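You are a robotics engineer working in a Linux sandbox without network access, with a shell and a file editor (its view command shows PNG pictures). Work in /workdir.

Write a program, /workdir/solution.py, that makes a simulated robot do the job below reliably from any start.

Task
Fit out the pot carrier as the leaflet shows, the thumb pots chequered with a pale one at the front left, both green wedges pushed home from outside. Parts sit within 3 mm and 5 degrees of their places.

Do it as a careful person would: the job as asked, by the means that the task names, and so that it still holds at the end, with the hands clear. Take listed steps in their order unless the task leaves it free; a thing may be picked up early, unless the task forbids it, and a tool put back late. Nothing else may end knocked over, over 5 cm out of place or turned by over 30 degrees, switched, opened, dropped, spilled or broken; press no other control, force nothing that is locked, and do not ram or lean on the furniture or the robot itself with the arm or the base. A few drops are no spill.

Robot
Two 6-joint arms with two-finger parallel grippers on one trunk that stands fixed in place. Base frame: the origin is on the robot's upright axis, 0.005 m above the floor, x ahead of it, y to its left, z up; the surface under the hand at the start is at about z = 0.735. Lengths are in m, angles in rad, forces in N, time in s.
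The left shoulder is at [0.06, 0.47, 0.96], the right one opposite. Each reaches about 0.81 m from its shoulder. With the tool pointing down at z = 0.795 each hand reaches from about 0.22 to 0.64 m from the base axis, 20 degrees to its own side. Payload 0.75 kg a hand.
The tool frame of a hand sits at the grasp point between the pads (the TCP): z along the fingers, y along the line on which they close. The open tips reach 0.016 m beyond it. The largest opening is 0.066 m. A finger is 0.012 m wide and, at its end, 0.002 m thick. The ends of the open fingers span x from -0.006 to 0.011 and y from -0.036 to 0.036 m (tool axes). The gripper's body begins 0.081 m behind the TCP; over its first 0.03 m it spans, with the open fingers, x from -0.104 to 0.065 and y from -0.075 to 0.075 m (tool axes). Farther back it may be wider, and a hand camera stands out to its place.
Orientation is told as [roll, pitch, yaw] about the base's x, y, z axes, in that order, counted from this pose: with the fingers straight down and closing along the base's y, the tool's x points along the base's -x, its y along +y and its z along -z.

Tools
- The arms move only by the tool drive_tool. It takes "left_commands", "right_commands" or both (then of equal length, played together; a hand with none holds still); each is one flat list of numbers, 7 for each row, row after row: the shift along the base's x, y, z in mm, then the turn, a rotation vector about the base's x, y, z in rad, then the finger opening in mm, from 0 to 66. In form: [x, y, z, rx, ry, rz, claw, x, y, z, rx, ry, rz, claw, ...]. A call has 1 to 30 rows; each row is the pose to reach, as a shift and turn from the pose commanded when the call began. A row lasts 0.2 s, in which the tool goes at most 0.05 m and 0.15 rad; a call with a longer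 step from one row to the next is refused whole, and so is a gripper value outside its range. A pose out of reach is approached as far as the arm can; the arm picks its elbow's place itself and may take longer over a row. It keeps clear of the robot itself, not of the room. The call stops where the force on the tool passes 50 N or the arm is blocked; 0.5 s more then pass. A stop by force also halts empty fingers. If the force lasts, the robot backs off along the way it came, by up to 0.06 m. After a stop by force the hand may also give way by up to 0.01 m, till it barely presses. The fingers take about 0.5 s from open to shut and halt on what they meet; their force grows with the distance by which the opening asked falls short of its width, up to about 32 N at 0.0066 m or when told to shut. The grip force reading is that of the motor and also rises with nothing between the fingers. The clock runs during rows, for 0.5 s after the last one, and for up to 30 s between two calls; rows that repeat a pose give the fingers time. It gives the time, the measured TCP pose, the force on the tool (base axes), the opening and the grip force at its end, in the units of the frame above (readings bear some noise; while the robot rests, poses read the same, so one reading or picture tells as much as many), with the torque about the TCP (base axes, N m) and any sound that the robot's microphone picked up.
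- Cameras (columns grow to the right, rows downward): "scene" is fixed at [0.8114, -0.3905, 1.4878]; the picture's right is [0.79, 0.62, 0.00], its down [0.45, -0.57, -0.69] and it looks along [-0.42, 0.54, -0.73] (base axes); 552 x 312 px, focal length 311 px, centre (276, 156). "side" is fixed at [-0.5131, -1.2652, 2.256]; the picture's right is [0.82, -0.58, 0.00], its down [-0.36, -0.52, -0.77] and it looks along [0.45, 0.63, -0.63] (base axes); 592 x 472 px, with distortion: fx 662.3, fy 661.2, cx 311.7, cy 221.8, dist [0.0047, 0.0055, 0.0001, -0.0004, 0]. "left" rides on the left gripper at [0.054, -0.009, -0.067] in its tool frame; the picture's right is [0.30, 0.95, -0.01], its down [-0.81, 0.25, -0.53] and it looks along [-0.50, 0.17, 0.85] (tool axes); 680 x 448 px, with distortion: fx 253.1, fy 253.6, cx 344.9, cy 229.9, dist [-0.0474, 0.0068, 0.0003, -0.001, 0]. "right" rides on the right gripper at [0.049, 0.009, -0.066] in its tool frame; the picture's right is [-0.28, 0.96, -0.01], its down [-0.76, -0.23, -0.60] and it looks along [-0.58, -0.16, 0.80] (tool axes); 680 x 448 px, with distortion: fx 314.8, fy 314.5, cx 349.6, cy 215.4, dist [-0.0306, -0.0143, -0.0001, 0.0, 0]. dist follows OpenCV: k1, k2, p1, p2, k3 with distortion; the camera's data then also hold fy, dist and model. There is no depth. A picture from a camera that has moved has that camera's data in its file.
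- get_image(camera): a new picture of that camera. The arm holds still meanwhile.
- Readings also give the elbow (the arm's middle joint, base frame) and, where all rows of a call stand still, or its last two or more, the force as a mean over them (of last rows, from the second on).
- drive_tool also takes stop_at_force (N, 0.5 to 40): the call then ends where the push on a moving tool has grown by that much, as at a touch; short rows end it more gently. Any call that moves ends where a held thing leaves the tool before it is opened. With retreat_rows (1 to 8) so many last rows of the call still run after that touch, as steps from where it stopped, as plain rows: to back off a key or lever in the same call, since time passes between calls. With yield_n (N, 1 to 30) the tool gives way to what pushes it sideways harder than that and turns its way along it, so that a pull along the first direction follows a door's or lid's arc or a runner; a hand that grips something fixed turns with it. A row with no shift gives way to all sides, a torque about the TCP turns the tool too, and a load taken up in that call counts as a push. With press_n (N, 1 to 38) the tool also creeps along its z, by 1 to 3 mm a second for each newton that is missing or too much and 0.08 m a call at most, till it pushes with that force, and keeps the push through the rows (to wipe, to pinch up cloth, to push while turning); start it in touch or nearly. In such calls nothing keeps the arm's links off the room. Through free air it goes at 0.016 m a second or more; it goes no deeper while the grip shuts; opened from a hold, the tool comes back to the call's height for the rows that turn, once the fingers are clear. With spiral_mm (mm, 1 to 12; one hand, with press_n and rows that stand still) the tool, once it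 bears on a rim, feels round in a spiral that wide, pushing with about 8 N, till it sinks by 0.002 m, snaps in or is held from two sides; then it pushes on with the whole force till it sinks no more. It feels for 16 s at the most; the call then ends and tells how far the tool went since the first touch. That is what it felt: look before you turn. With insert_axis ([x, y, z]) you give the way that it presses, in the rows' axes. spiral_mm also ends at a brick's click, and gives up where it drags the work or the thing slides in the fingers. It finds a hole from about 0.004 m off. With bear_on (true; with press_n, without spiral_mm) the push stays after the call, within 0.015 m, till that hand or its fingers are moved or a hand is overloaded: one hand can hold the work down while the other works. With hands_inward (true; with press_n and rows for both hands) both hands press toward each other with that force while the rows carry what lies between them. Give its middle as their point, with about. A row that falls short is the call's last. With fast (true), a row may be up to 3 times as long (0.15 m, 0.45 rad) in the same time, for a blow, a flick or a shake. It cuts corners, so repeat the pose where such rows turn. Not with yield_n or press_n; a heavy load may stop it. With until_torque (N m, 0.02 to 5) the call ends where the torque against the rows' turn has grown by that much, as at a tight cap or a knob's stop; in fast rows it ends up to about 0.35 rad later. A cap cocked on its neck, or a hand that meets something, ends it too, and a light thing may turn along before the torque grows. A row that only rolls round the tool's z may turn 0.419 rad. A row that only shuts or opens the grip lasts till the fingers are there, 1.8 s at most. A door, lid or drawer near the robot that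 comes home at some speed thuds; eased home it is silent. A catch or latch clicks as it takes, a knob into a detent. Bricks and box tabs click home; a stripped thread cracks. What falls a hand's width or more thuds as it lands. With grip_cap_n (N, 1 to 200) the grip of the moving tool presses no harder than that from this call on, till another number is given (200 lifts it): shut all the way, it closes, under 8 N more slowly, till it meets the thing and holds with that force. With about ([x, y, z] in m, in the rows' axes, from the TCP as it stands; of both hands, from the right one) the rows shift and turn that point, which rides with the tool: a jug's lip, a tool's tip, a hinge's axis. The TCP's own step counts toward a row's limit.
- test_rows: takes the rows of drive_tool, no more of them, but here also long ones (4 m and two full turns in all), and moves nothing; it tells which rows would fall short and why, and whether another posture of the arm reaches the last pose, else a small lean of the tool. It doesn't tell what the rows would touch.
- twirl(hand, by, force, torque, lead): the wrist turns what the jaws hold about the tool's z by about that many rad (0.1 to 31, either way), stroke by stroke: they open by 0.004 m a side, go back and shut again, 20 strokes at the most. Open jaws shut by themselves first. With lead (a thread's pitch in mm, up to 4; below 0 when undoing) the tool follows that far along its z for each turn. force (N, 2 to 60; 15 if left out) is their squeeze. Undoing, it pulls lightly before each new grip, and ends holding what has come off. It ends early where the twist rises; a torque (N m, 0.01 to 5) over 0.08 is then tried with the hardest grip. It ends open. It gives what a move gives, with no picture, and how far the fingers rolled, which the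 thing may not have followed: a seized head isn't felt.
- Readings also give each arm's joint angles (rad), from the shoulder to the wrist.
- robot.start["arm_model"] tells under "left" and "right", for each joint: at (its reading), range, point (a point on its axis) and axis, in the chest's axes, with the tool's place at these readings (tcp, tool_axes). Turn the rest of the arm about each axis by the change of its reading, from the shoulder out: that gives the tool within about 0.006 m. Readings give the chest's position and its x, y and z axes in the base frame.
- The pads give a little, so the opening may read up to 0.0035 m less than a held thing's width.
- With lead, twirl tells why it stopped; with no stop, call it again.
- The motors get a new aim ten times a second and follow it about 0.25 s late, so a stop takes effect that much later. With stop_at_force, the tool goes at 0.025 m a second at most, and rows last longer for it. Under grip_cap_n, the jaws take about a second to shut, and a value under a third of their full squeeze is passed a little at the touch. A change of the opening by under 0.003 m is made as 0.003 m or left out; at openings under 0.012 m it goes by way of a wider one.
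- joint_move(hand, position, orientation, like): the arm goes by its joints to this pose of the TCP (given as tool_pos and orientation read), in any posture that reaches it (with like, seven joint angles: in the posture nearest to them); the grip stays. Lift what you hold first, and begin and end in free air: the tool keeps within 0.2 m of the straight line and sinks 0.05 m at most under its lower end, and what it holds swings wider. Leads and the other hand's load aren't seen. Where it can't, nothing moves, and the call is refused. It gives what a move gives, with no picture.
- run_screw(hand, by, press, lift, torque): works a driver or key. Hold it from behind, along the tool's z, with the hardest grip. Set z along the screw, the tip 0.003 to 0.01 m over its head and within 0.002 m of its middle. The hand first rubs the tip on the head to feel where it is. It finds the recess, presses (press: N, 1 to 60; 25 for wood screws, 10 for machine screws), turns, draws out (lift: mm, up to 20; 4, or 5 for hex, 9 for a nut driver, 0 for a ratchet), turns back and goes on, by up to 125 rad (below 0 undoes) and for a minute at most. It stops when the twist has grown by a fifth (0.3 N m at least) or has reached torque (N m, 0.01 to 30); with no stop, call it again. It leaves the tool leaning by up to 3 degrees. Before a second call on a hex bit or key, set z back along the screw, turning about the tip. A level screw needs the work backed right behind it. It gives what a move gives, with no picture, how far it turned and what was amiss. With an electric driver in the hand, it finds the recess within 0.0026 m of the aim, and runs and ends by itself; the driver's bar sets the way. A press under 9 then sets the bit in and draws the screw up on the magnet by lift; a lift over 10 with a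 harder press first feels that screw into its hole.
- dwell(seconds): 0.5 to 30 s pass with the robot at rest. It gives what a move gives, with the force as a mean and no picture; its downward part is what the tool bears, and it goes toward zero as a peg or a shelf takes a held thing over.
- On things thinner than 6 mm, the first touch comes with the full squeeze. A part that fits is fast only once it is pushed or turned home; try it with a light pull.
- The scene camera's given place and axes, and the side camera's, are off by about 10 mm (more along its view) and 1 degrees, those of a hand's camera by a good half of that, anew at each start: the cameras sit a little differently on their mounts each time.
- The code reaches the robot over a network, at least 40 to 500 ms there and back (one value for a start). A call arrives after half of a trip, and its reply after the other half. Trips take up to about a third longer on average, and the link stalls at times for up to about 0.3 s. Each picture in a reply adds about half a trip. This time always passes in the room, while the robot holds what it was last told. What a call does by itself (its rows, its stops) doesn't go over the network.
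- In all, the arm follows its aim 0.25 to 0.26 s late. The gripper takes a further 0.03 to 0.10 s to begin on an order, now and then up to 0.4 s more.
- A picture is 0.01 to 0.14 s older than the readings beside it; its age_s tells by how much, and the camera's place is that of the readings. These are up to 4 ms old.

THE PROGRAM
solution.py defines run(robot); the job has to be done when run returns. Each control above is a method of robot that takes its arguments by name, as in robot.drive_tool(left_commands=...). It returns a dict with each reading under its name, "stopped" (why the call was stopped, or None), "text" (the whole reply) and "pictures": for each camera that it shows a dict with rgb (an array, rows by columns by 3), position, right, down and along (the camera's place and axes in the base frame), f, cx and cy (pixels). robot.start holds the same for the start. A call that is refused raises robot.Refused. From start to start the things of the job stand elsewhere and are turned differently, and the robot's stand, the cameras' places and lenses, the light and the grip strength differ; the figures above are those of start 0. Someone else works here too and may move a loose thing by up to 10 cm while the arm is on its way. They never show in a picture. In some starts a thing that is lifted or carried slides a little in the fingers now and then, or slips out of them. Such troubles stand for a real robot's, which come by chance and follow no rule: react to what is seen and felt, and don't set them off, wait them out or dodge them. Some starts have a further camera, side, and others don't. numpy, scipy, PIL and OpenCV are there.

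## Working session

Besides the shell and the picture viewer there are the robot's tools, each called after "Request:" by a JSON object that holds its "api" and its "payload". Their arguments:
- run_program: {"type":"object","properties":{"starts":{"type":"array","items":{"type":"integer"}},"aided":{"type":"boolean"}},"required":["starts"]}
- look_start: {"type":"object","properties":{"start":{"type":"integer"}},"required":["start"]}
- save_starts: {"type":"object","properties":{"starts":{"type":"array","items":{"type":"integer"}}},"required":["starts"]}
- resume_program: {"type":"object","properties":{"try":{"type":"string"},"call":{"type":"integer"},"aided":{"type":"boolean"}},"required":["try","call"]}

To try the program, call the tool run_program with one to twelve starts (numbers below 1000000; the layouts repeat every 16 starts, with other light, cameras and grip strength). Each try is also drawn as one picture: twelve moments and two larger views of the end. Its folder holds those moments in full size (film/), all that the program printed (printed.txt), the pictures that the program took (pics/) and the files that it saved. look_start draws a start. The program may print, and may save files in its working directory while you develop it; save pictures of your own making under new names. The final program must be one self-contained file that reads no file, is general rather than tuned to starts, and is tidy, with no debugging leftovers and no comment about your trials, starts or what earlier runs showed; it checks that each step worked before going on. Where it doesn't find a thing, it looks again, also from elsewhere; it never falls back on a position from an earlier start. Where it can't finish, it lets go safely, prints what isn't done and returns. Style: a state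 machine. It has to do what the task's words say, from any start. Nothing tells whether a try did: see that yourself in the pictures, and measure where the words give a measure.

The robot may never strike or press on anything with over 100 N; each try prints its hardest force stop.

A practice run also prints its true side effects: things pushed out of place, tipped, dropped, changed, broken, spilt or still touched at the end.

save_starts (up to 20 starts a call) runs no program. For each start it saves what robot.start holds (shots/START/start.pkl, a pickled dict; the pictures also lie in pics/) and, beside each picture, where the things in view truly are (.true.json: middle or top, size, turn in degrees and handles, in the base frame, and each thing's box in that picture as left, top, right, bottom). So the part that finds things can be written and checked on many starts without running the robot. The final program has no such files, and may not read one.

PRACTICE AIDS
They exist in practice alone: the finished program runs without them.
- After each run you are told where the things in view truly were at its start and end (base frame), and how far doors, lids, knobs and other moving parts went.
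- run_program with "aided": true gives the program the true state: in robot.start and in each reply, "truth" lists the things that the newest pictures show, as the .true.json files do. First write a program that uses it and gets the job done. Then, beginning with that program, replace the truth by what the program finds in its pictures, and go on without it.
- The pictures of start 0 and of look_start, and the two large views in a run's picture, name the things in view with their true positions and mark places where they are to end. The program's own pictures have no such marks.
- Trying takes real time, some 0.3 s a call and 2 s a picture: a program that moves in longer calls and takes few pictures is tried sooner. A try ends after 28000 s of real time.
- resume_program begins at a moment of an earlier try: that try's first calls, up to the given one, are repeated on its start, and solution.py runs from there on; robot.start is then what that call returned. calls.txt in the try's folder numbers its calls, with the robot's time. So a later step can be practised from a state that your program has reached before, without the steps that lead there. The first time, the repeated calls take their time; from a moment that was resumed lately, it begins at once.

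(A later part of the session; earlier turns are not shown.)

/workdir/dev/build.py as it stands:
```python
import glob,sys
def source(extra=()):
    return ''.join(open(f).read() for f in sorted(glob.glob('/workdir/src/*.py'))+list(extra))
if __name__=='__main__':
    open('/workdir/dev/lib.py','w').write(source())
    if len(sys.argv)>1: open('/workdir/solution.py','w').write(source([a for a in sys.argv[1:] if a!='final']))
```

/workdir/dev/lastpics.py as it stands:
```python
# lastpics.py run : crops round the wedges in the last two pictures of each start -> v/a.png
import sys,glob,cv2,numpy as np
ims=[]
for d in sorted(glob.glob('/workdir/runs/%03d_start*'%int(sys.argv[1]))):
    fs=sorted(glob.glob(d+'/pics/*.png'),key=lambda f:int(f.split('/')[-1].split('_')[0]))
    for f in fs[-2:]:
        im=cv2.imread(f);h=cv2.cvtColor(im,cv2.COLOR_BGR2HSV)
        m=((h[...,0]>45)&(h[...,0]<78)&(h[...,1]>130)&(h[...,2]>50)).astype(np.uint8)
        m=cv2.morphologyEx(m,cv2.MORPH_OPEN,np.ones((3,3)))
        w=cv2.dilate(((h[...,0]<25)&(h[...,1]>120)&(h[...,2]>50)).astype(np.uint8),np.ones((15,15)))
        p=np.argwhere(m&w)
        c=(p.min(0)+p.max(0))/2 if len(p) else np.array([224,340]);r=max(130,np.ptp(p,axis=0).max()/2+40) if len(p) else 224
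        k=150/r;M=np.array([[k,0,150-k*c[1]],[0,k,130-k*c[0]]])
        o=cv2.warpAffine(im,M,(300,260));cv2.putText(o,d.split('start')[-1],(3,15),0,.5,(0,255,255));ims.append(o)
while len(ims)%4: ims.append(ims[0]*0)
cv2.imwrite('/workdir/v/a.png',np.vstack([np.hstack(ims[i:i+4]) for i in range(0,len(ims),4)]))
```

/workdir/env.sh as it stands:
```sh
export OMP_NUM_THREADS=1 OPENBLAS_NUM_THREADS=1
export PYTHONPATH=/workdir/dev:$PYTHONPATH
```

Request:
{"api": "run_program", "payload": {"starts": [160,161,162,166,168,169], "aided": true}}

```text
start 160: the program ran to its end; ended at 66 s after 26 calls; force stops 0; side effects: none; picture: runs/052_start160/film.png
truly, at the start (base frame, m): pot carrier middle [0.472, 0.152, 0.812], turned -90.0 degrees; long divider middle [0.451, 0.384, 0.754], turned 1.0 degrees; black sign middle [0.284, 0.447, 0.766], turned -89.0 degrees; short divider middle [0.332, 0.482, 0.75], turned 118.0 degrees; short divider middle [0.634, 0.538, 0.75], turned -79.0 degrees; short divider middle [0.595, 0.262, 0.75], turned -81.0 degrees; pale thumb pot middle [0.291, -0.017, 0.769], turned -68.0 degrees; dark thumb pot middle [0.57, -0.071, 0.769], turned -164.0 degrees; dark thumb pot middle [0.403, -0.127, 0.769], turned -84.0 degrees; pale thumb pot middle [0.407, -0.048, 0.769], turned -67.0 degrees; pale thumb pot middle [0.475, -0.122, 0.769], turned -89.0 degrees; dark thumb pot middle [0.474, -0.028, 0.769], turned -89.0 degrees; dark thumb pot middle [0.61, -0.156, 0.769], turned -42.0 degrees; pale thumb pot middle [0.318, -0.135, 0.769], turned 77.0 degrees; carrier handle middle [0.359, 0.172, 0.741], turned -86.0 degrees; locking wedge middle [0.291, 0.239, 0.739], turned -98.0 degrees
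truly, at the end (base frame, m): pot carrier middle [0.472, 0.152, 0.812], turned -90.0 degrees; long divider middle [0.451, 0.384, 0.754], turned 1.0 degrees; black sign middle [0.284, 0.447, 0.766], turned -89.0 degrees; short divider middle [0.332, 0.482, 0.75], turned 118.0 degrees; short divider middle [0.634, 0.538, 0.75], turned -79.0 degrees; short divider middle [0.595, 0.262, 0.75], turned -81.0 degrees; pale thumb pot middle [0.291, -0.017, 0.769], turned -68.0 degrees; dark thumb pot middle [0.57, -0.071, 0.769], turned -164.0 degrees; dark thumb pot middle [0.403, -0.127, 0.769], turned -84.0 degrees; pale thumb pot middle [0.407, -0.048, 0.769], turned -67.0 degrees; pale thumb pot middle [0.475, -0.122, 0.769], turned -89.0 degrees; dark thumb pot middle [0.474, -0.028, 0.769], turned -89.0 degrees; dark thumb pot middle [0.61, -0.156, 0.769], turned -42.0 degrees; pale thumb pot middle [0.318, -0.135, 0.769], turned 77.0 degrees; carrier handle middle [0.359, 0.172, 0.741], turned -86.0 degrees; locking wedge middle [0.291, 0.239, 0.739], turned -98.0 degrees
holds True left 0 ('0.93/420', array([ 0.3, -0.1, -0.1]))
missing {}
The pot carrier is fitted out.
calls 26 wall 68 robot 42 cpu 18

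start 161: the program ran to its end; ended at 65 s after 26 calls; force stops 0; side effects: none; picture: runs/052_start161/film.png
truly, at the start (base frame, m): pot carrier middle [0.541, 0.16, 0.811], turned -91.0 degrees; long divider middle [0.547, 0.396, 0.755], turned -5.0 degrees; black sign middle [0.389, 0.477, 0.767], turned -95.0 degrees; short divider middle [0.674, 0.356, 0.751], turned -8.0 degrees; short divider middle [0.759, 0.445, 0.751], turned 170.0 degrees; short divider middle [0.645, 0.495, 0.751], turned -77.0 degrees; pale thumb pot middle [0.542, -0.193, 0.769], turned -88.0 degrees; dark thumb pot middle [0.338, -0.078, 0.769], turned -103.0 degrees; dark thumb pot middle [0.472, -0.163, 0.769], turned -90.0 degrees; pale thumb pot middle [0.476, -0.069, 0.769], turned -109.0 degrees; pale thumb pot middle [0.528, -0.017, 0.769], turned -1.0 degrees; dark thumb pot middle [0.393, 0.001, 0.769], turned 68.0 degrees; dark thumb pot middle [0.591, -0.088, 0.769], turned -96.0 degrees; pale thumb pot middle [0.641, -0.002, 0.769], turned -86.0 degrees; carrier handle middle [0.429, 0.205, 0.742], turned -92.0 degrees; locking wedge middle [0.516, 0.352, 0.741], turned -83.0 degrees
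truly, at the end (base frame, m): pot carrier middle [0.541, 0.16, 0.811], turned -91.0 degrees; long divider middle [0.547, 0.396, 0.755], turned -5.0 degrees; black sign middle [0.389, 0.477, 0.767], turned -95.0 degrees; short divider middle [0.674, 0.356, 0.751], turned -8.0 degrees; short divider middle [0.759, 0.445, 0.751], turned 170.0 degrees; short divider middle [0.645, 0.495, 0.751], turned -77.0 degrees; pale thumb pot middle [0.542, -0.193, 0.769], turned -88.0 degrees; dark thumb pot middle [0.338, -0.078, 0.769], turned -103.0 degrees; dark thumb pot middle [0.472, -0.163, 0.769], turned -90.0 degrees; pale thumb pot middle [0.476, -0.069, 0.769], turned -109.0 degrees; pale thumb pot middle [0.528, -0.017, 0.769], turned -1.0 degrees; dark thumb pot middle [0.393, 0.001, 0.769], turned 68.0 degrees; dark thumb pot middle [0.591, -0.088, 0.769], turned -96.0 degrees; pale thumb pot middle [0.641, -0.002, 0.769], turned -86.0 degrees; carrier handle middle [0.429, 0.205, 0.742], turned -92.0 degrees; locking wedge middle [0.516, 0.352, 0.741], turned -83.0 degrees
holds True left 0 ('0.87/420', array([ 0. , -0.1, -0.4]))
missing {}
The pot carrier is fitted out.
calls 26 wall 78 robot 39 cpu 20

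start 162: the program ran to its end; ended at 64 s after 25 calls; force stops 0; side effects: none; picture: runs/052_start162/film.png
truly, at the start (base frame, m): pot carrier middle [0.471, 0.221, 0.825], turned -118.0 degrees; long divider middle [0.45, 0.425, 0.767], turned -7.0 degrees; black sign middle [0.294, 0.512, 0.78], turned -97.0 degrees; short divider middle [0.393, 0.476, 0.766], turned 176.0 degrees; short divider middle [0.615, 0.488, 0.763], turned -145.0 degrees; short divider middle [0.381, 0.587, 0.763], turned 114.0 degrees; pale thumb pot middle [0.554, -0.124, 0.782], turned -104.0 degrees; dark thumb pot middle [0.244, -0.094, 0.782], turned -140.0 degrees; dark thumb pot middle [0.347, -0.032, 0.782], turned -96.0 degrees; pale thumb pot middle [0.327, -0.11, 0.782], turned 168.0 degrees; pale thumb pot middle [0.409, -0.037, 0.782], turned -98.0 degrees; dark thumb pot middle [0.351, 0.036, 0.782], turned -110.0 degrees; dark thumb pot middle [0.246, 0.006, 0.782], turned -74.0 degrees; pale thumb pot middle [0.517, 0.051, 0.782], turned -83.0 degrees; carrier handle middle [0.325, 0.226, 0.754], turned -99.0 degrees; locking wedge middle [0.267, 0.285, 0.753], turned -94.0 degrees
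truly, at the end (base frame, m): pot carrier middle [0.471, 0.221, 0.825], turned -118.0 degrees; long divider middle [0.45, 0.425, 0.767], turned -7.0 degrees; black sign middle [0.294, 0.512, 0.78], turned -97.0 degrees; short divider middle [0.393, 0.476, 0.766], turned 176.0 degrees; short divider middle [0.615, 0.488, 0.763], turned -145.0 degrees; short divider middle [0.381, 0.587, 0.763], turned 114.0 degrees; pale thumb pot middle [0.554, -0.124, 0.782], turned -104.0 degrees; dark thumb pot middle [0.244, -0.094, 0.782], turned -140.0 degrees; dark thumb pot middle [0.347, -0.032, 0.782], turned -96.0 degrees; pale thumb pot middle [0.327, -0.11, 0.782], turned 168.0 degrees; pale thumb pot middle [0.409, -0.037, 0.782], turned -98.0 degrees; dark thumb pot middle [0.351, 0.036, 0.782], turned -110.0 degrees; dark thumb pot middle [0.246, 0.006, 0.782], turned -74.0 degrees; pale thumb pot middle [0.517, 0.051, 0.782], turned -83.0 degrees; carrier handle middle [0.325, 0.226, 0.754], turned -99.0 degrees; locking wedge middle [0.267, 0.285, 0.753], turned -94.0 degrees
holds True left 0 ('0.89/420', array([-0.1,  0.5, -0. ]))
missing {'pot': 2}
The pot carrier is fitted out.
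calls 25 wall 80 robot 40 cpu 22

start 166: the program ran to its end; ended at 70 s after 27 calls; force stops 0; side effects: none; picture: runs/052_start166/film.png
truly, at the start (base frame, m): pot carrier middle [0.563, 0.171, 0.82], turned -71.0 degrees; long divider middle [0.517, 0.353, 0.764], turned 0.0 degrees; black sign middle [0.352, 0.421, 0.776], turned -90.0 degrees; short divider middle [0.517, 0.398, 0.764], turned 0.0 degrees; short divider middle [0.517, 0.443, 0.764], turned 0.0 degrees; short divider middle [0.663, 0.475, 0.76], turned 110.0 degrees; pale thumb pot middle [0.508, -0.21, 0.778], turned -94.0 degrees; dark thumb pot middle [0.365, -0.069, 0.778], turned -102.0 degrees; dark thumb pot middle [0.54, -0.054, 0.778], turned -141.0 degrees; pale thumb pot middle [0.367, -0.157, 0.778], turned -85.0 degrees; pale thumb pot middle [0.432, -0.173, 0.778], turned -71.0 degrees; dark thumb pot middle [0.633, -0.025, 0.778], turned 88.0 degrees; dark thumb pot middle [0.623, -0.209, 0.778], turned -76.0 degrees; pale thumb pot middle [0.453, -0.073, 0.778], turned -86.0 degrees; carrier handle middle [0.402, 0.157, 0.751], turned -98.0 degrees; locking wedge middle [0.33, 0.149, 0.749], turned -118.0 degrees
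truly, at the end (base frame, m): pot carrier middle [0.563, 0.171, 0.82], turned -71.0 degrees; long divider middle [0.517, 0.353, 0.764], turned 0.0 degrees; black sign middle [0.352, 0.421, 0.776], turned -90.0 degrees; short divider middle [0.517, 0.398, 0.764], turned 0.0 degrees; short divider middle [0.517, 0.443, 0.764], turned 0.0 degrees; short divider middle [0.663, 0.475, 0.76], turned 110.0 degrees; pale thumb pot middle [0.508, -0.21, 0.778], turned -94.0 degrees; dark thumb pot middle [0.365, -0.069, 0.778], turned -102.0 degrees; dark thumb pot middle [0.54, -0.054, 0.778], turned -141.0 degrees; pale thumb pot middle [0.367, -0.157, 0.778], turned -85.0 degrees; pale thumb pot middle [0.432, -0.173, 0.778], turned -71.0 degrees; dark thumb pot middle [0.633, -0.025, 0.778], turned 88.0 degrees; dark thumb pot middle [0.623, -0.209, 0.778], turned -76.0 degrees; pale thumb pot middle [0.453, -0.073, 0.778], turned -86.0 degrees; carrier handle middle [0.402, 0.157, 0.751], turned -98.0 degrees; locking wedge middle [0.33, 0.149, 0.749], turned -118.0 degrees
holds True left 0 ('0.86/420', array([-0.4,  0.1,  0.3]))
missing {}
The pot carrier is fitted out.
calls 27 wall 66 robot 41 cpu 19

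start 168: the program ran to its end; ended at 62 s after 25 calls; force stops 0; side effects: none; picture: runs/052_start168/film.png
truly, at the start (base frame, m): pot carrier middle [0.469, 0.16, 0.818], turned -103.0 degrees; long divider middle [0.439, 0.377, 0.761], turned -1.0 degrees; black sign middle [0.275, 0.448, 0.773], turned -91.0 degrees; short divider middle [0.297, 0.511, 0.757], turned -79.0 degrees; short divider middle [0.58, 0.536, 0.757], turned 153.0 degrees; short divider middle [0.559, 0.46, 0.757], turned 91.0 degrees; pale thumb pot middle [0.311, -0.073, 0.776], turned 138.0 degrees; dark thumb pot middle [0.627, -0.067, 0.776], turned -65.0 degrees; dark thumb pot middle [0.378, -0.031, 0.776], turned -77.0 degrees; pale thumb pot middle [0.46, -0.138, 0.776], turned 109.0 degrees; pale thumb pot middle [0.461, -0.049, 0.776], turned -115.0 degrees; dark thumb pot middle [0.394, -0.147, 0.776], turned -89.0 degrees; dark thumb pot middle [0.558, -0.171, 0.776], turned 4.0 degrees; pale thumb pot middle [0.274, -0.139, 0.776], turned -104.0 degrees; carrier handle middle [0.364, 0.185, 0.748], turned -104.0 degrees; locking wedge middle [0.303, 0.295, 0.747], turned 153.0 degrees
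truly, at the end (base frame, m): pot carrier middle [0.469, 0.16, 0.818], turned -103.0 degrees; long divider middle [0.439, 0.377, 0.761], turned -1.0 degrees; black sign middle [0.275, 0.448, 0.773], turned -91.0 degrees; short divider middle [0.297, 0.511, 0.757], turned -79.0 degrees; short divider middle [0.58, 0.536, 0.757], turned 153.0 degrees; short divider middle [0.559, 0.46, 0.757], turned 91.0 degrees; pale thumb pot middle [0.311, -0.073, 0.776], turned 138.0 degrees; dark thumb pot middle [0.627, -0.067, 0.776], turned -65.0 degrees; dark thumb pot middle [0.378, -0.031, 0.776], turned -77.0 degrees; pale thumb pot middle [0.46, -0.138, 0.776], turned 109.0 degrees; pale thumb pot middle [0.461, -0.049, 0.776], turned -115.0 degrees; dark thumb pot middle [0.394, -0.147, 0.776], turned -89.0 degrees; dark thumb pot middle [0.558, -0.171, 0.776], turned 4.0 degrees; pale thumb pot middle [0.274, -0.139, 0.776], turned -104.0 degrees; carrier handle middle [0.364, 0.185, 0.748], turned -104.0 degrees; locking wedge middle [0.303, 0.295, 0.747], turned 153.0 degrees
holds True left 0 ('0.91/420', array([-0.1,  0.5, -0.3]))
missing {}
The pot carrier is fitted out.
calls 25 wall 80 robot 40 cpu 21

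start 169: the program ran to its end; ended at 54 s after 25 calls; force stops 0; side effects: none; picture: runs/052_start169/film.png
truly, at the start (base frame, m): pot carrier middle [0.506, 0.103, 0.815], turned -89.0 degrees; long divider middle [0.646, 0.45, 0.756], turned 76.0 degrees; black sign middle [0.346, 0.428, 0.772], turned -95.0 degrees; short divider middle [0.612, 0.252, 0.756], turned -77.0 degrees; short divider middle [0.442, 0.471, 0.756], turned -112.0 degrees; short divider middle [0.524, 0.422, 0.756], turned 94.0 degrees; pale thumb pot middle [0.343, -0.118, 0.774], turned -105.0 degrees; dark thumb pot middle [0.641, -0.016, 0.774], turned -103.0 degrees; dark thumb pot middle [0.414, -0.083, 0.774], turned -118.0 degrees; pale thumb pot middle [0.402, -0.174, 0.774], turned 76.0 degrees; pale thumb pot middle [0.523, -0.07, 0.774], turned 43.0 degrees; dark thumb pot middle [0.51, -0.147, 0.774], turned -85.0 degrees; dark thumb pot middle [0.312, 0.011, 0.774], turned -149.0 degrees; pale thumb pot middle [0.631, -0.136, 0.774], turned -109.0 degrees; carrier handle middle [0.405, 0.149, 0.748], turned 88.0 degrees; locking wedge middle [0.347, 0.279, 0.746], turned 111.0 degrees
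truly, at the end (base frame, m): pot carrier middle [0.506, 0.103, 0.815], turned -89.0 degrees; long divider middle [0.646, 0.45, 0.756], turned 76.0 degrees; black sign middle [0.346, 0.428, 0.772], turned -95.0 degrees; short divider middle [0.612, 0.252, 0.756], turned -77.0 degrees; short divider middle [0.442, 0.471, 0.756], turned -112.0 degrees; short divider middle [0.524, 0.422, 0.756], turned 94.0 degrees; pale thumb pot middle [0.343, -0.118, 0.774], turned -105.0 degrees; dark thumb pot middle [0.641, -0.016, 0.774], turned -103.0 degrees; dark thumb pot middle [0.414, -0.083, 0.774], turned -118.0 degrees; pale thumb pot middle [0.402, -0.174, 0.774], turned 76.0 degrees; pale thumb pot middle [0.523, -0.07, 0.774], turned 43.0 degrees; dark thumb pot middle [0.51, -0.147, 0.774], turned -85.0 degrees; dark thumb pot middle [0.312, 0.011, 0.774], turned -149.0 degrees; pale thumb pot middle [0.631, -0.136, 0.774], turned -109.0 degrees; carrier handle middle [0.405, 0.149, 0.748], turned 88.0 degrees; locking wedge middle [0.347, 0.279, 0.746], turned 111.0 degrees
holds True left 0 ('0.86/420', array([ 0.5, -0.4, -0. ]))
missing {}
The pot carrier is fitted out.
calls 25 wall 68 robot 34 cpu 20
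```

```bash
cd /workdir && . ./env.sh && python3 dev/build.py final && awk 'length>105' solution.py; python3 -c "import solution" && cp solution.py dev/sol_053.py && cp -r src dev/src_run053; python3 -m pyflakes solution.py 2>&1 | head; wc solution.py
```

```text
python3.13: No module named pyflakes
  3117  16993 147481 solution.py
```

Request:
{"api": "run_program", "payload": {"starts": [256,257,258,259,260,261,262,263]}}

```text
start 256: the program ran to its end; ended at 1516 s after 883 calls; force stops 0; side effects: none; picture: runs/053_start256/film.png
truly, at the start (base frame, m): pot carrier middle [0.472, 0.152, 0.812], turned -90.0 degrees; long divider middle [0.451, 0.384, 0.754], turned 1.0 degrees; black sign middle [0.284, 0.447, 0.766], turned -89.0 degrees; short divider middle [0.332, 0.482, 0.75], turned 118.0 degrees; short divider middle [0.634, 0.538, 0.75], turned -79.0 degrees; short divider middle [0.595, 0.262, 0.75], turned -81.0 degrees; pale thumb pot middle [0.291, -0.017, 0.769], turned -68.0 degrees; dark thumb pot middle [0.57, -0.071, 0.769], turned -164.0 degrees; dark thumb pot middle [0.403, -0.127, 0.769], turned -84.0 degrees; pale thumb pot middle [0.407, -0.048, 0.769], turned -67.0 degrees; pale thumb pot middle [0.475, -0.122, 0.769], turned -89.0 degrees; dark thumb pot middle [0.474, -0.028, 0.769], turned -89.0 degrees; dark thumb pot middle [0.61, -0.156, 0.769], turned -42.0 degrees; pale thumb pot middle [0.318, -0.135, 0.769], turned 77.0 degrees; carrier handle middle [0.359, 0.172, 0.741], turned -86.0 degrees; locking wedge middle [0.291, 0.239, 0.739], turned -98.0 degrees
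truly, at the end (base frame, m): pot carrier middle [0.478, 0.131, 0.812], turned -90.0 degrees; long divider middle [0.483, 0.131, 0.758], turned -90.0 degrees; black sign middle [0.413, 0.13, 0.77], turned -90.0 degrees; short divider middle [0.483, 0.132, 0.758], turned 0.0 degrees; short divider middle [0.484, 0.07, 0.758], turned -180.0 degrees; short divider middle [0.482, 0.192, 0.758], turned 0.0 degrees; pale thumb pot middle [0.512, 0.163, 0.776], turned 90.0 degrees; dark thumb pot middle [0.455, 0.041, 0.776], turned 90.0 degrees; dark thumb pot middle [0.513, 0.223, 0.776], turned 90.0 degrees; pale thumb pot middle [0.452, 0.101, 0.776], turned -90.0 degrees; pale thumb pot middle [0.514, 0.04, 0.776], turned -90.0 degrees; dark thumb pot middle [0.452, 0.161, 0.776], turned -90.0 degrees; dark thumb pot middle [0.514, 0.102, 0.776], turned 90.0 degrees; pale thumb pot middle [0.452, 0.221, 0.776], turned -90.0 degrees; carrier handle middle [0.483, 0.132, 0.863], turned -90.0 degrees; locking wedge middle [0.484, 0.0, 0.873], turned 91.0 degrees
grip: the pot has moved
approach: the pot is no longer where it was
The pot carrier is fitted out.

start 257: the program ran to its end; ended at 1553 s after 975 calls; force stops 0; side effects: none; picture: runs/053_start257/film.png
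truly, at the start (base frame, m): pot carrier middle [0.541, 0.16, 0.811], turned -91.0 degrees; long divider middle [0.548, 0.395, 0.755], turned -5.0 degrees; black sign middle [0.389, 0.477, 0.767], turned -95.0 degrees; short divider middle [0.675, 0.356, 0.751], turned -8.0 degrees; short divider middle [0.759, 0.444, 0.751], turned 170.0 degrees; short divider middle [0.645, 0.495, 0.751], turned -77.0 degrees; pale thumb pot middle [0.542, -0.193, 0.769], turned -88.0 degrees; dark thumb pot middle [0.338, -0.078, 0.769], turned -103.0 degrees; dark thumb pot middle [0.472, -0.163, 0.769], turned -90.0 degrees; pale thumb pot middle [0.476, -0.069, 0.769], turned -109.0 degrees; pale thumb pot middle [0.528, -0.017, 0.769], turned -1.0 degrees; dark thumb pot middle [0.393, 0.0, 0.769], turned 68.0 degrees; dark thumb pot middle [0.591, -0.088, 0.769], turned -96.0 degrees; pale thumb pot middle [0.641, -0.003, 0.769], turned -86.0 degrees; carrier handle middle [0.429, 0.205, 0.742], turned -92.0 degrees; locking wedge middle [0.516, 0.352, 0.741], turned -83.0 degrees
truly, at the end (base frame, m): pot carrier middle [0.524, 0.182, 0.811], turned -92.0 degrees; long divider middle [0.529, 0.181, 0.759], turned -92.0 degrees; black sign middle [0.462, 0.184, 0.771], turned 88.0 degrees; short divider middle [0.528, 0.181, 0.759], turned -2.0 degrees; short divider middle [0.527, 0.122, 0.759], turned 178.0 degrees; short divider middle [0.531, 0.24, 0.759], turned 178.0 degrees; pale thumb pot middle [0.503, 0.271, 0.777], turned 88.0 degrees; dark thumb pot middle [0.5, 0.212, 0.777], turned 87.0 degrees; dark thumb pot middle [0.558, 0.149, 0.777], turned -92.0 degrees; pale thumb pot middle [0.559, 0.21, 0.777], turned -93.0 degrees; pale thumb pot middle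 [0.5, 0.152, 0.777], turned -92.0 degrees; dark thumb pot middle [0.562, 0.269, 0.777], turned -93.0 degrees; dark thumb pot middle [0.497, 0.093, 0.777], turned -92.0 degrees; pale thumb pot middle [0.555, 0.09, 0.777], turned 88.0 degrees; carrier handle middle [0.528, 0.182, 0.861], turned -92.0 degrees; locking wedge middle [0.525, 0.054, 0.871], turned 88.0 degrees
grip: the pot has moved
approach: the pot is no longer where it was
The pot carrier is fitted out.

start 258: the program ran to its end; ended at 1154 s after 736 calls; force stops 0; side effects: none; picture: runs/053_start258/film.png
truly, at the start (base frame, m): pot carrier middle [0.471, 0.221, 0.825], turned -118.0 degrees; long divider middle [0.45, 0.425, 0.767], turned -7.0 degrees; black sign middle [0.294, 0.512, 0.78], turned -97.0 degrees; short divider middle [0.393, 0.476, 0.766], turned 175.0 degrees; short divider middle [0.615, 0.488, 0.763], turned -145.0 degrees; short divider middle [0.381, 0.587, 0.763], turned 114.0 degrees; pale thumb pot middle [0.554, -0.124, 0.782], turned -104.0 degrees; dark thumb pot middle [0.244, -0.094, 0.782], turned -140.0 degrees; dark thumb pot middle [0.347, -0.032, 0.782], turned -96.0 degrees; pale thumb pot middle [0.327, -0.11, 0.782], turned 168.0 degrees; pale thumb pot middle [0.409, -0.037, 0.782], turned -98.0 degrees; dark thumb pot middle [0.351, 0.036, 0.782], turned -110.0 degrees; dark thumb pot middle [0.246, 0.006, 0.782], turned -74.0 degrees; pale thumb pot middle [0.517, 0.051, 0.782], turned -83.0 degrees; carrier handle middle [0.325, 0.226, 0.754], turned -99.0 degrees; locking wedge middle [0.267, 0.285, 0.753], turned -94.0 degrees
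truly, at the end (base frame, m): pot carrier middle [0.472, 0.22, 0.825], turned -117.0 degrees; long divider middle [0.477, 0.217, 0.771], turned 63.0 degrees; black sign middle [0.414, 0.249, 0.784], turned 63.0 degrees; short divider middle [0.504, 0.271, 0.771], turned 153.0 degrees; short divider middle [0.477, 0.217, 0.771], turned 153.0 degrees; short divider middle [0.448, 0.163, 0.771], turned -27.0 degrees; pale thumb pot middle [0.462, 0.123, 0.79], turned -117.0 degrees; dark thumb pot middle [0.489, 0.176, 0.79], turned -118.0 degrees; dark thumb pot middle [0.546, 0.285, 0.79], turned 63.0 degrees; pale thumb pot middle [0.519, 0.231, 0.79], turned -117.0 degrees; pale thumb pot middle [0.492, 0.312, 0.79], turned 63.0 degrees; dark thumb pot middle [0.408, 0.15, 0.79], turned 63.0 degrees; dark thumb pot middle [0.462, 0.259, 0.79], turned 62.0 degrees; pale thumb pot middle [0.436, 0.204, 0.79], turned 63.0 degrees; carrier handle middle [0.476, 0.218, 0.877], turned 63.0 degrees; locking wedge middle [0.416, 0.1, 0.887], turned 62.0 degrees
The pot carrier is fitted out.

start 259: the program ran to its end; ended at 1332 s after 745 calls; force stops 0; side effects: none; picture: runs/053_start259/film.png
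truly, at the start (base frame, m): pot carrier middle [0.5, 0.206, 0.815], turned 77.0 degrees; long divider middle [0.456, 0.4, 0.756], turned -7.0 degrees; black sign middle [0.3, 0.487, 0.769], turned -97.0 degrees; short divider middle [0.461, 0.445, 0.756], turned -7.0 degrees; short divider middle [0.532, 0.526, 0.752], turned -95.0 degrees; short divider middle [0.348, 0.59, 0.752], turned 60.0 degrees; pale thumb pot middle [0.278, -0.003, 0.771], turned -102.0 degrees; dark thumb pot middle [0.242, -0.129, 0.771], turned -70.0 degrees; dark thumb pot middle [0.354, -0.117, 0.771], turned 132.0 degrees; pale thumb pot middle [0.52, -0.094, 0.771], turned -116.0 degrees; pale thumb pot middle [0.416, 0.02, 0.771], turned -85.0 degrees; dark thumb pot middle [0.438, -0.108, 0.771], turned -112.0 degrees; dark thumb pot middle [0.354, -0.018, 0.771], turned -102.0 degrees; pale thumb pot middle [0.515, -0.178, 0.771], turned -109.0 degrees; carrier handle middle [0.356, 0.206, 0.743], turned -107.0 degrees; locking wedge middle [0.289, 0.331, 0.741], turned -84.0 degrees
truly, at the end (base frame, m): pot carrier middle [0.499, 0.204, 0.815], turned 77.0 degrees; long divider middle [0.495, 0.205, 0.76], turned -103.0 degrees; black sign middle [0.563, 0.189, 0.773], turned 77.0 degrees; short divider middle [0.495, 0.205, 0.76], turned -13.0 degrees; short divider middle [0.509, 0.265, 0.76], turned 167.0 degrees; short divider middle [0.481, 0.145, 0.76], turned -13.0 degrees; pale thumb pot middle [0.505, 0.107, 0.779], turned -103.0 degrees; dark thumb pot middle [0.517, 0.168, 0.779], turned -103.0 degrees; dark thumb pot middle [0.472, 0.242, 0.779], turned -103.0 degrees; pale thumb pot middle [0.486, 0.302, 0.779], turned 78.0 degrees; pale thumb pot middle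 [0.458, 0.181, 0.779], turned -103.0 degrees; dark thumb pot middle [0.546, 0.288, 0.779], turned -103.0 degrees; dark thumb pot middle [0.444, 0.122, 0.779], turned -103.0 degrees; pale thumb pot middle [0.53, 0.228, 0.779], turned -103.0 degrees; carrier handle middle [0.494, 0.205, 0.867], turned -103.0 degrees; locking wedge middle [0.465, 0.075, 0.878], turned 77.0 degrees
The pot carrier is fitted out.

start 260: the program ran to its end; ended at 1496 s after 831 calls; force stops 0; side effects: none; picture: runs/053_start260/film.png
truly, at the start (base frame, m): pot carrier middle [0.551, 0.156, 0.814], turned -109.0 degrees; long divider middle [0.582, 0.557, 0.754], turned 178.0 degrees; black sign middle [0.372, 0.46, 0.77], turned -94.0 degrees; short divider middle [0.53, 0.319, 0.754], turned -156.0 degrees; short divider middle [0.622, 0.376, 0.756], turned -3.0 degrees; short divider middle [0.429, 0.521, 0.754], turned 129.0 degrees; pale thumb pot middle [0.612, -0.134, 0.772], turned -80.0 degrees; dark thumb pot middle [0.444, -0.181, 0.772], turned -90.0 degrees; dark thumb pot middle [0.521, -0.075, 0.772], turned -106.0 degrees; pale thumb pot middle [0.461, -0.021, 0.772], turned -70.0 degrees; pale thumb pot middle [0.517, -0.155, 0.772], turned -108.0 degrees; dark thumb pot middle [0.369, -0.021, 0.772], turned -93.0 degrees; dark thumb pot middle [0.438, -0.111, 0.772], turned -77.0 degrees; pale thumb pot middle [0.62, -0.015, 0.772], turned -99.0 degrees; carrier handle middle [0.423, 0.201, 0.745], turned -100.0 degrees; locking wedge middle [0.359, 0.216, 0.744], turned 68.0 degrees
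truly, at the end (base frame, m): pot carrier middle [0.524, 0.179, 0.814], turned -107.0 degrees; long divider middle [0.528, 0.177, 0.762], turned 73.0 degrees; black sign middle [0.464, 0.197, 0.774], turned 73.0 degrees; short divider middle [0.529, 0.177, 0.762], turned 163.0 degrees; short divider middle [0.511, 0.12, 0.762], turned -17.0 degrees; short divider middle [0.545, 0.234, 0.762], turned -17.0 degrees; pale thumb pot middle [0.491, 0.158, 0.78], turned -107.0 degrees; dark thumb pot middle [0.547, 0.141, 0.78], turned -107.0 degrees; dark thumb pot middle [0.474, 0.099, 0.78], turned -107.0 degrees; pale thumb pot middle [0.566, 0.196, 0.78], turned -107.0 degrees; pale thumb pot middle [0.526, 0.272, 0.78], turned 73.0 degrees; dark thumb pot middle [0.584, 0.252, 0.78], turned 73.0 degrees; dark thumb pot middle [0.508, 0.215, 0.78], turned 73.0 degrees; pale thumb pot middle [0.53, 0.083, 0.78], turned -107.0 degrees; carrier handle middle [0.528, 0.178, 0.865], turned -107.0 degrees; locking wedge middle [0.566, 0.3, 0.875], turned -107.0 degrees
grip: the sign has moved
grip: the pot has moved
approach: the pot is no longer where it was
The pot carrier is fitted out.

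start 261: the program ran to its end; ended at 1556 s after 1043 calls; force stops 0; side effects: none; picture: runs/053_start261/film.png
truly, at the start (base frame, m): pot carrier middle [0.515, 0.149, 0.824], turned -98.0 degrees; long divider middle [0.512, 0.335, 0.765], turned -6.0 degrees; black sign middle [0.355, 0.418, 0.778], turned -96.0 degrees; short divider middle [0.609, 0.156, 0.761], turned -98.0 degrees; short divider middle [0.698, 0.359, 0.761], turned -115.0 degrees; short divider middle [0.546, 0.512, 0.761], turned 166.0 degrees; pale thumb pot middle [0.324, -0.107, 0.78], turned -98.0 degrees; dark thumb pot middle [0.572, -0.104, 0.78], turned -74.0 degrees; dark thumb pot middle [0.388, -0.176, 0.78], turned 62.0 degrees; pale thumb pot middle [0.4, -0.092, 0.78], turned -104.0 degrees; pale thumb pot middle [0.498, -0.059, 0.78], turned -127.0 degrees; dark thumb pot middle [0.504, -0.19, 0.78], turned -83.0 degrees; dark thumb pot middle [0.58, -0.208, 0.78], turned -123.0 degrees; pale thumb pot middle [0.398, -0.268, 0.78], turned -107.0 degrees; carrier handle middle [0.403, 0.132, 0.752], turned -95.0 degrees; locking wedge middle [0.319, 0.183, 0.75], turned -106.0 degrees
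truly, at the end (base frame, m): pot carrier middle [0.51, 0.144, 0.824], turned -92.0 degrees; long divider middle [0.515, 0.143, 0.769], turned -92.0 degrees; black sign middle [0.444, 0.146, 0.782], turned 88.0 degrees; short divider middle [0.513, 0.081, 0.769], turned -2.0 degrees; short divider middle [0.516, 0.205, 0.769], turned 178.0 degrees; short divider middle [0.515, 0.143, 0.769], turned 178.0 degrees; pale thumb pot middle [0.487, 0.237, 0.788], turned 88.0 degrees; dark thumb pot middle [0.482, 0.053, 0.788], turned 88.0 degrees; dark thumb pot middle [0.485, 0.175, 0.788], turned -92.0 degrees; pale thumb pot middle [0.548, 0.172, 0.788], turned -91.0 degrees; pale thumb pot middle [0.543, 0.05, 0.788], turned -93.0 degrees; dark thumb pot middle [0.55, 0.234, 0.788], turned 87.0 degrees; dark thumb pot middle [0.545, 0.11, 0.788], turned -92.0 degrees; pale thumb pot middle [0.484, 0.114, 0.788], turned 87.0 degrees; carrier handle middle [0.514, 0.144, 0.877], turned 88.0 degrees; locking wedge middle [0.52, 0.279, 0.887], turned -93.0 degrees
The pot carrier is fitted out.

start 262: the program ran to its end; ended at 1553 s after 939 calls; force stops 0; side effects: none; picture: runs/053_start262/film.png
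truly, at the start (base frame, m): pot carrier middle [0.563, 0.171, 0.82], turned -71.0 degrees; long divider middle [0.517, 0.353, 0.764], turned 0.0 degrees; black sign middle [0.352, 0.421, 0.776], turned -90.0 degrees; short divider middle [0.517, 0.398, 0.764], turned 0.0 degrees; short divider middle [0.517, 0.443, 0.764], turned 0.0 degrees; short divider middle [0.663, 0.475, 0.76], turned 110.0 degrees; pale thumb pot middle [0.508, -0.21, 0.778], turned -94.0 degrees; dark thumb pot middle [0.365, -0.069, 0.778], turned -102.0 degrees; dark thumb pot middle [0.54, -0.053, 0.778], turned -141.0 degrees; pale thumb pot middle [0.367, -0.156, 0.778], turned -85.0 degrees; pale thumb pot middle [0.432, -0.173, 0.778], turned -71.0 degrees; dark thumb pot middle [0.633, -0.024, 0.778], turned 88.0 degrees; dark thumb pot middle [0.623, -0.209, 0.778], turned -76.0 degrees; pale thumb pot middle [0.453, -0.073, 0.778], turned -86.0 degrees; carrier handle middle [0.402, 0.157, 0.751], turned -98.0 degrees; locking wedge middle [0.33, 0.149, 0.749], turned -118.0 degrees
truly, at the end (base frame, m): pot carrier middle [0.547, 0.149, 0.82], turned -77.0 degrees; long divider middle [0.551, 0.149, 0.767], turned 103.0 degrees; black sign middle [0.485, 0.135, 0.78], turned -77.0 degrees; short divider middle [0.538, 0.207, 0.767], turned -167.0 degrees; short divider middle [0.551, 0.149, 0.767], turned -167.0 degrees; short divider middle [0.565, 0.091, 0.767], turned -167.0 degrees; pale thumb pot middle [0.599, 0.07, 0.786], turned -76.0 degrees; dark thumb pot middle [0.562, 0.242, 0.786], turned 103.0 degrees; dark thumb pot middle [0.516, 0.171, 0.786], turned -78.0 degrees; pale thumb pot middle [0.573, 0.184, 0.786], turned -78.0 degrees; pale thumb pot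 middle [0.53, 0.115, 0.786], turned -77.0 degrees; dark thumb pot middle [0.543, 0.056, 0.786], turned 104.0 degrees; dark thumb pot middle [0.584, 0.127, 0.786], turned -76.0 degrees; pale thumb pot middle [0.503, 0.229, 0.786], turned 102.0 degrees; carrier handle middle [0.551, 0.15, 0.87], turned 103.0 degrees; locking wedge middle [0.523, 0.275, 0.88], turned -77.0 degrees
lift: the long divider is not in the fingers
The pot carrier is fitted out.

start 263: the program ran to its end; ended at 1538 s after 848 calls; force stops 0; side effects: none; picture: runs/053_start263/film.png
truly, at the start (base frame, m): pot carrier middle [0.48, 0.163, 0.818], turned -91.0 degrees; long divider middle [0.49, 0.371, 0.764], turned -4.0 degrees; black sign middle [0.33, 0.449, 0.775], turned -94.0 degrees; short divider middle [0.411, 0.469, 0.76], turned 93.0 degrees; short divider middle [0.357, 0.508, 0.76], turned -72.0 degrees; short divider middle [0.61, 0.336, 0.76], turned 15.0 degrees; pale thumb pot middle [0.526, -0.174, 0.777], turned -100.0 degrees; dark thumb pot middle [0.376, -0.027, 0.777], turned -72.0 degrees; dark thumb pot middle [0.308, -0.04, 0.777], turned -89.0 degrees; pale thumb pot middle [0.451, -0.021, 0.777], turned -5.0 degrees; pale thumb pot middle [0.448, -0.133, 0.777], turned -120.0 degrees; dark thumb pot middle [0.513, -0.003, 0.777], turned -82.0 degrees; dark thumb pot middle [0.313, -0.106, 0.777], turned 127.0 degrees; pale thumb pot middle [0.548, -0.08, 0.777], turned -118.0 degrees; carrier handle middle [0.381, 0.173, 0.751], turned -93.0 degrees; locking wedge middle [0.323, 0.165, 0.75], turned -93.0 degrees
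truly, at the end (base frame, m): pot carrier middle [0.486, 0.159, 0.818], turned -90.0 degrees; long divider middle [0.49, 0.158, 0.767], turned -90.0 degrees; black sign middle [0.426, 0.158, 0.779], turned -90.0 degrees; short divider middle [0.491, 0.216, 0.767], turned 180.0 degrees; short divider middle [0.49, 0.101, 0.767], turned 180.0 degrees; short divider middle [0.49, 0.158, 0.767], turned 0.0 degrees; pale thumb pot middle [0.461, 0.13, 0.785], turned -89.0 degrees; dark thumb pot middle [0.518, 0.129, 0.785], turned -91.0 degrees; dark thumb pot middle [0.461, 0.187, 0.785], turned -91.0 degrees; pale thumb pot middle [0.461, 0.244, 0.785], turned 89.0 degrees; pale thumb pot middle [0.52, 0.188, 0.785], turned -90.0 degrees; dark thumb pot middle [0.461, 0.073, 0.785], turned -90.0 degrees; dark thumb pot middle [0.519, 0.245, 0.785], turned -91.0 degrees; pale thumb pot middle [0.518, 0.072, 0.785], turned 88.0 degrees; carrier handle middle [0.491, 0.158, 0.867], turned -90.0 degrees; locking wedge middle [0.491, 0.284, 0.877], turned -91.0 degrees
set_down: the pot has slid in the fingers
The pot carrier is fitted out.
```

```bash
cd /workdir && . ./env.sh; cmp solution.py dev/sol_053.py; cat dev/endscore.py; ls runs/053_start256; python3 dev/lastpics.py 53
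```

```text
# endscore.py < lines "start: x y z yaw ; ..." (16 things in the reply's order, mm)
import sys, score
N=['pot carrier','long divider','sign']+['short divider']*3+[c+' thumb pot' for c in 'pale dark dark pale pale dark dark pale'.split()]+['handle','wedge']
for l in sys.stdin:
    s,r=l.split(':');T=[]
    for n,p in zip(N,r.split(';')):
        v=list(map(float,p.split()));T.append(dict(name=n,centre=[a/1000 for a in v[:3]],yaw=v[3]))
    print(s,len(T),score.best(T))
calls.txt
film
film.png
pics
printed.txt
solution.py
```

View /workdir/v/a.png

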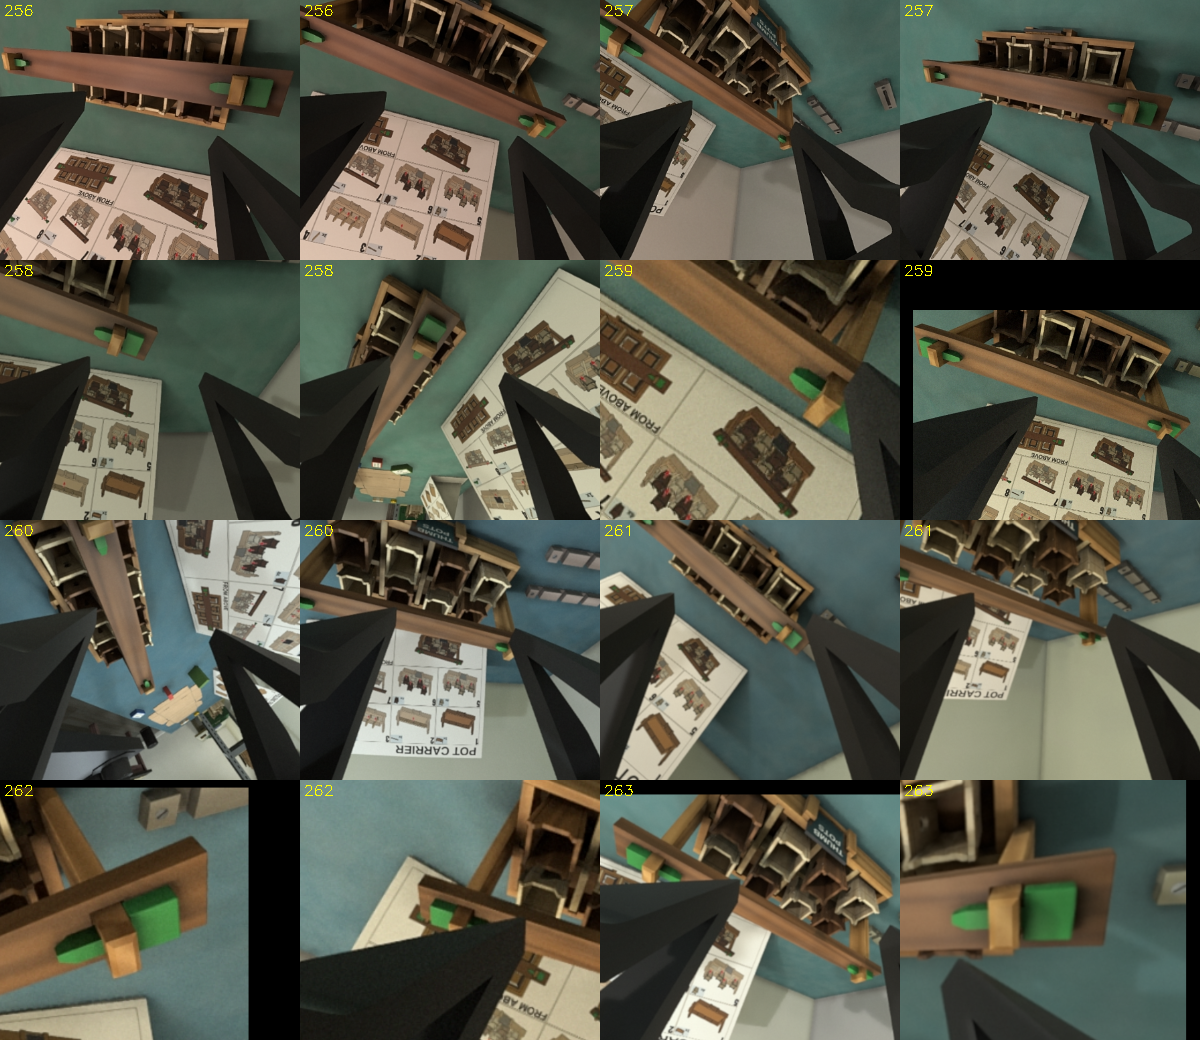

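```bash
cd /workdir/dev && . ../env.sh && sed -n 1,30p score.py | cut -c1-200; python3 endscore.py <<'E'
256: 478 131 812 -90;483 131 758 -90;413 130 770 -90;483 132 758 0;484 70 758 -180;482 192 758 0;512 163 776 90;455 41 776 90;513 223 776 90;452 101 776 -90;514 40 776 -90;452 161 776 -90;514 102 776 90;452 221 776 -90;483 132 863 -90;484 0 873 91
257: 524 182 811 -92;529 181 759 -92;462 184 771 88;528 181 759 -2;527 122 759 178;531 240 759 178;503 271 777 88;500 212 777 87;558 149 777 -92;559 210 777 -93;500 152 777 -92;562 269 777 -93;497 93 777 -92;555 90 777 88;528 182 861 -92;525 54 871 88
258: 472 220 825 -117;477 217 771 63;414 249 784 63;504 271 771 153;477 217 771 153;448 163 771 -27;462 123 790 -117;489 176 790 -118;546 285 790 63;519 231 790 -117;492 312 790 63;408 150 790 63;462 259 790 62;436 204 790 63;476 218 877 63;416 100 887 62
259: 499 204 815 77;495 205 760 -103;563 189 773 77;495 205 760 -13;509 265 760 167;481 145 760 -13;505 107 779 -103;517 168 779 -103;472 242 779 -103;486 302 779 78;458 181 779 -103;546 288 779 -103;444 122 779 -103;530 228 779 -103;494 205 867 -103;465 75 878 77
260: 524 179 814 -107;528 177 762 73;464 197 774 73;529 177 762 163;511 120 762 -17;545 234 762 -17;491 158 780 -107;547 141 780 -107;474 99 780 -107;566 196 780 -107;526 272 780 73;584 252 780 73;508 215 780 73;530 83 780 -107;528 178 865 -107;566 300 875 -107
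261: 510 144 824 -92;515 143 769 -92;444 146 782 88;513 81 769 -2;516 205 769 178;515 143 769 178;487 237 788 88;482 53 788 88;485 175 788 -92;548 172 788 -91;543 50 788 -93;550 234 788 87;545 110 788 -92;484 114 788 87;514 144 877 88;520 279 887 -93
262: 547 149 820 -77;551 149 767 103;485 135 780 -77;538 207 767 -167;551 149 767 -167;565 91 767 -167;599 70 786 -76;562 242 786 103;516 171 786 -78;573 184 786 -78;530 115 786 -77;543 56 786 104;584 127 786 -76;503 229 786 102;551 150 870 103;523 275 880 -77
263: 486 159 818 -90;490 158 767 -90;426 158 779 -90;491 216 767 180;490 101 767 180;490 158 767 0;461 130 785 -89;518 129 785 -91;461 187 785 -91;461 244 785 89;520 188 785 -90;461 73 785 -90;519 245 785 -91;518 72 785 88;491 158 867 -90;491 284 877 -91
E
```

```text
# score.py run : last truth of each thing in an aided run, in the carrier's frame (mm, deg)
import sys,glob,rp,numpy as np,pickle
def score(T,da=0,dx=0,dy=0,ds=0):
    tot=0
    g=lambda n:[t for t in T if n in t['name']]
    C=g('pot carrier')[0];P=np.array([t['centre'] for t in g('thumb pot')])*1000
    a=np.radians(C['yaw']+da);R=np.array([[np.cos(a),-np.sin(a),0],[np.sin(a),np.cos(a),0],[0,0,1]])
    s=(g('handle')[0]['centre'][2]-g('long divider')[0]['centre'][2])*1000/(130.7-22.55)+ds
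    o=np.array((dx,dy,0))+np.array(C['centre'])*1000-R@(0,-4.75*s,78.25*s);out=[];cheq=True
    homes={'long divider':[(0,0,22.55)],'short divider':[(x,0,22.55) for x in(-62,0,62)],'sign':[(0,-70.25,35.7)],'handle':[(0,0,130.7)],'wedge':[(x,0,141) for x in(-133.5,133.5)],
      'pale':[((c-1.5)*62,-31 if c%2==0 else 31,41.6) for c in range(4)],'dark':[((c-1.5)*62,31 if c%2==0 else -31,41.6) for c in range(4)]}
    for n,H in homes.items():
        d=[min(np.linalg.norm((np.array(t['centre'])*1000-o)@R-np.array(h)*s) for h in H) for t in g(n)]
        y=[max(abs((t['yaw']-C['yaw']+90*(n!='short divider'))%180-90),min(t.get('tilt',0),180-t.get('tilt',0))) for t in g(n)]
        tot+=np.sum(np.square(d));out.append('%s %.1f/%.0f'%(n[:2],max(d),max(y)))
    return tot,' '.join(out)
import itertools
def best(T): return min(score(T,*v) for v in itertools.product((-.45,-.2,0,.2,.45),(-.4,0,.4),(-.4,0,.4),(-.007,0,.007)))[1]
if __name__=='__main__':
  for d in sorted(glob.glob(f'/workdir/runs/{int(sys.argv[1]):03d}_*')):
    s=d.split('start')[1];L=rp.load(sys.argv[1],s)
    T=next(e['truth'] for e in L[::-1] if len(e.get('truth',[]))>=16)
    print(s,best(T))
256 16 lo 0.6/0 sh 1.1/0 si 1.7/0 ha 0.6/0 we 1.0/1 pa 1.5/0 da 1.7/0
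257 16 lo 1.0/0 sh 1.4/0 si 0.5/0 ha 1.1/0 we 0.9/0 pa 2.3/1 da 2.2/1
258 16 lo 0.9/0 sh 1.1/0 si 1.5/0 ha 1.0/0 we 1.4/1 pa 1.8/0 da 1.8/1
259 16 lo 0.6/0 sh 0.7/0 si 0.4/0 ha 0.9/0 we 0.5/0 pa 1.9/1 da 1.1/0
260 16 lo 1.1/0 sh 1.4/0 si 0.7/0 ha 1.3/0 we 1.8/0 pa 1.7/0 da 2.5/0
261 16 lo 0.8/0 sh 1.5/0 si 1.1/0 ha 1.4/0 we 2.4/1 pa 1.7/1 da 1.8/1
262 16 lo 0.6/0 sh 1.5/0 si 0.9/0 ha 0.4/0 we 1.4/0 pa 1.8/1 da 2.4/1
263 16 lo 0.8/0 sh 1.0/0 si 1.3/0 ha 1.3/0 we 2.3/1 pa 1.7/2 da 1.3/1
```

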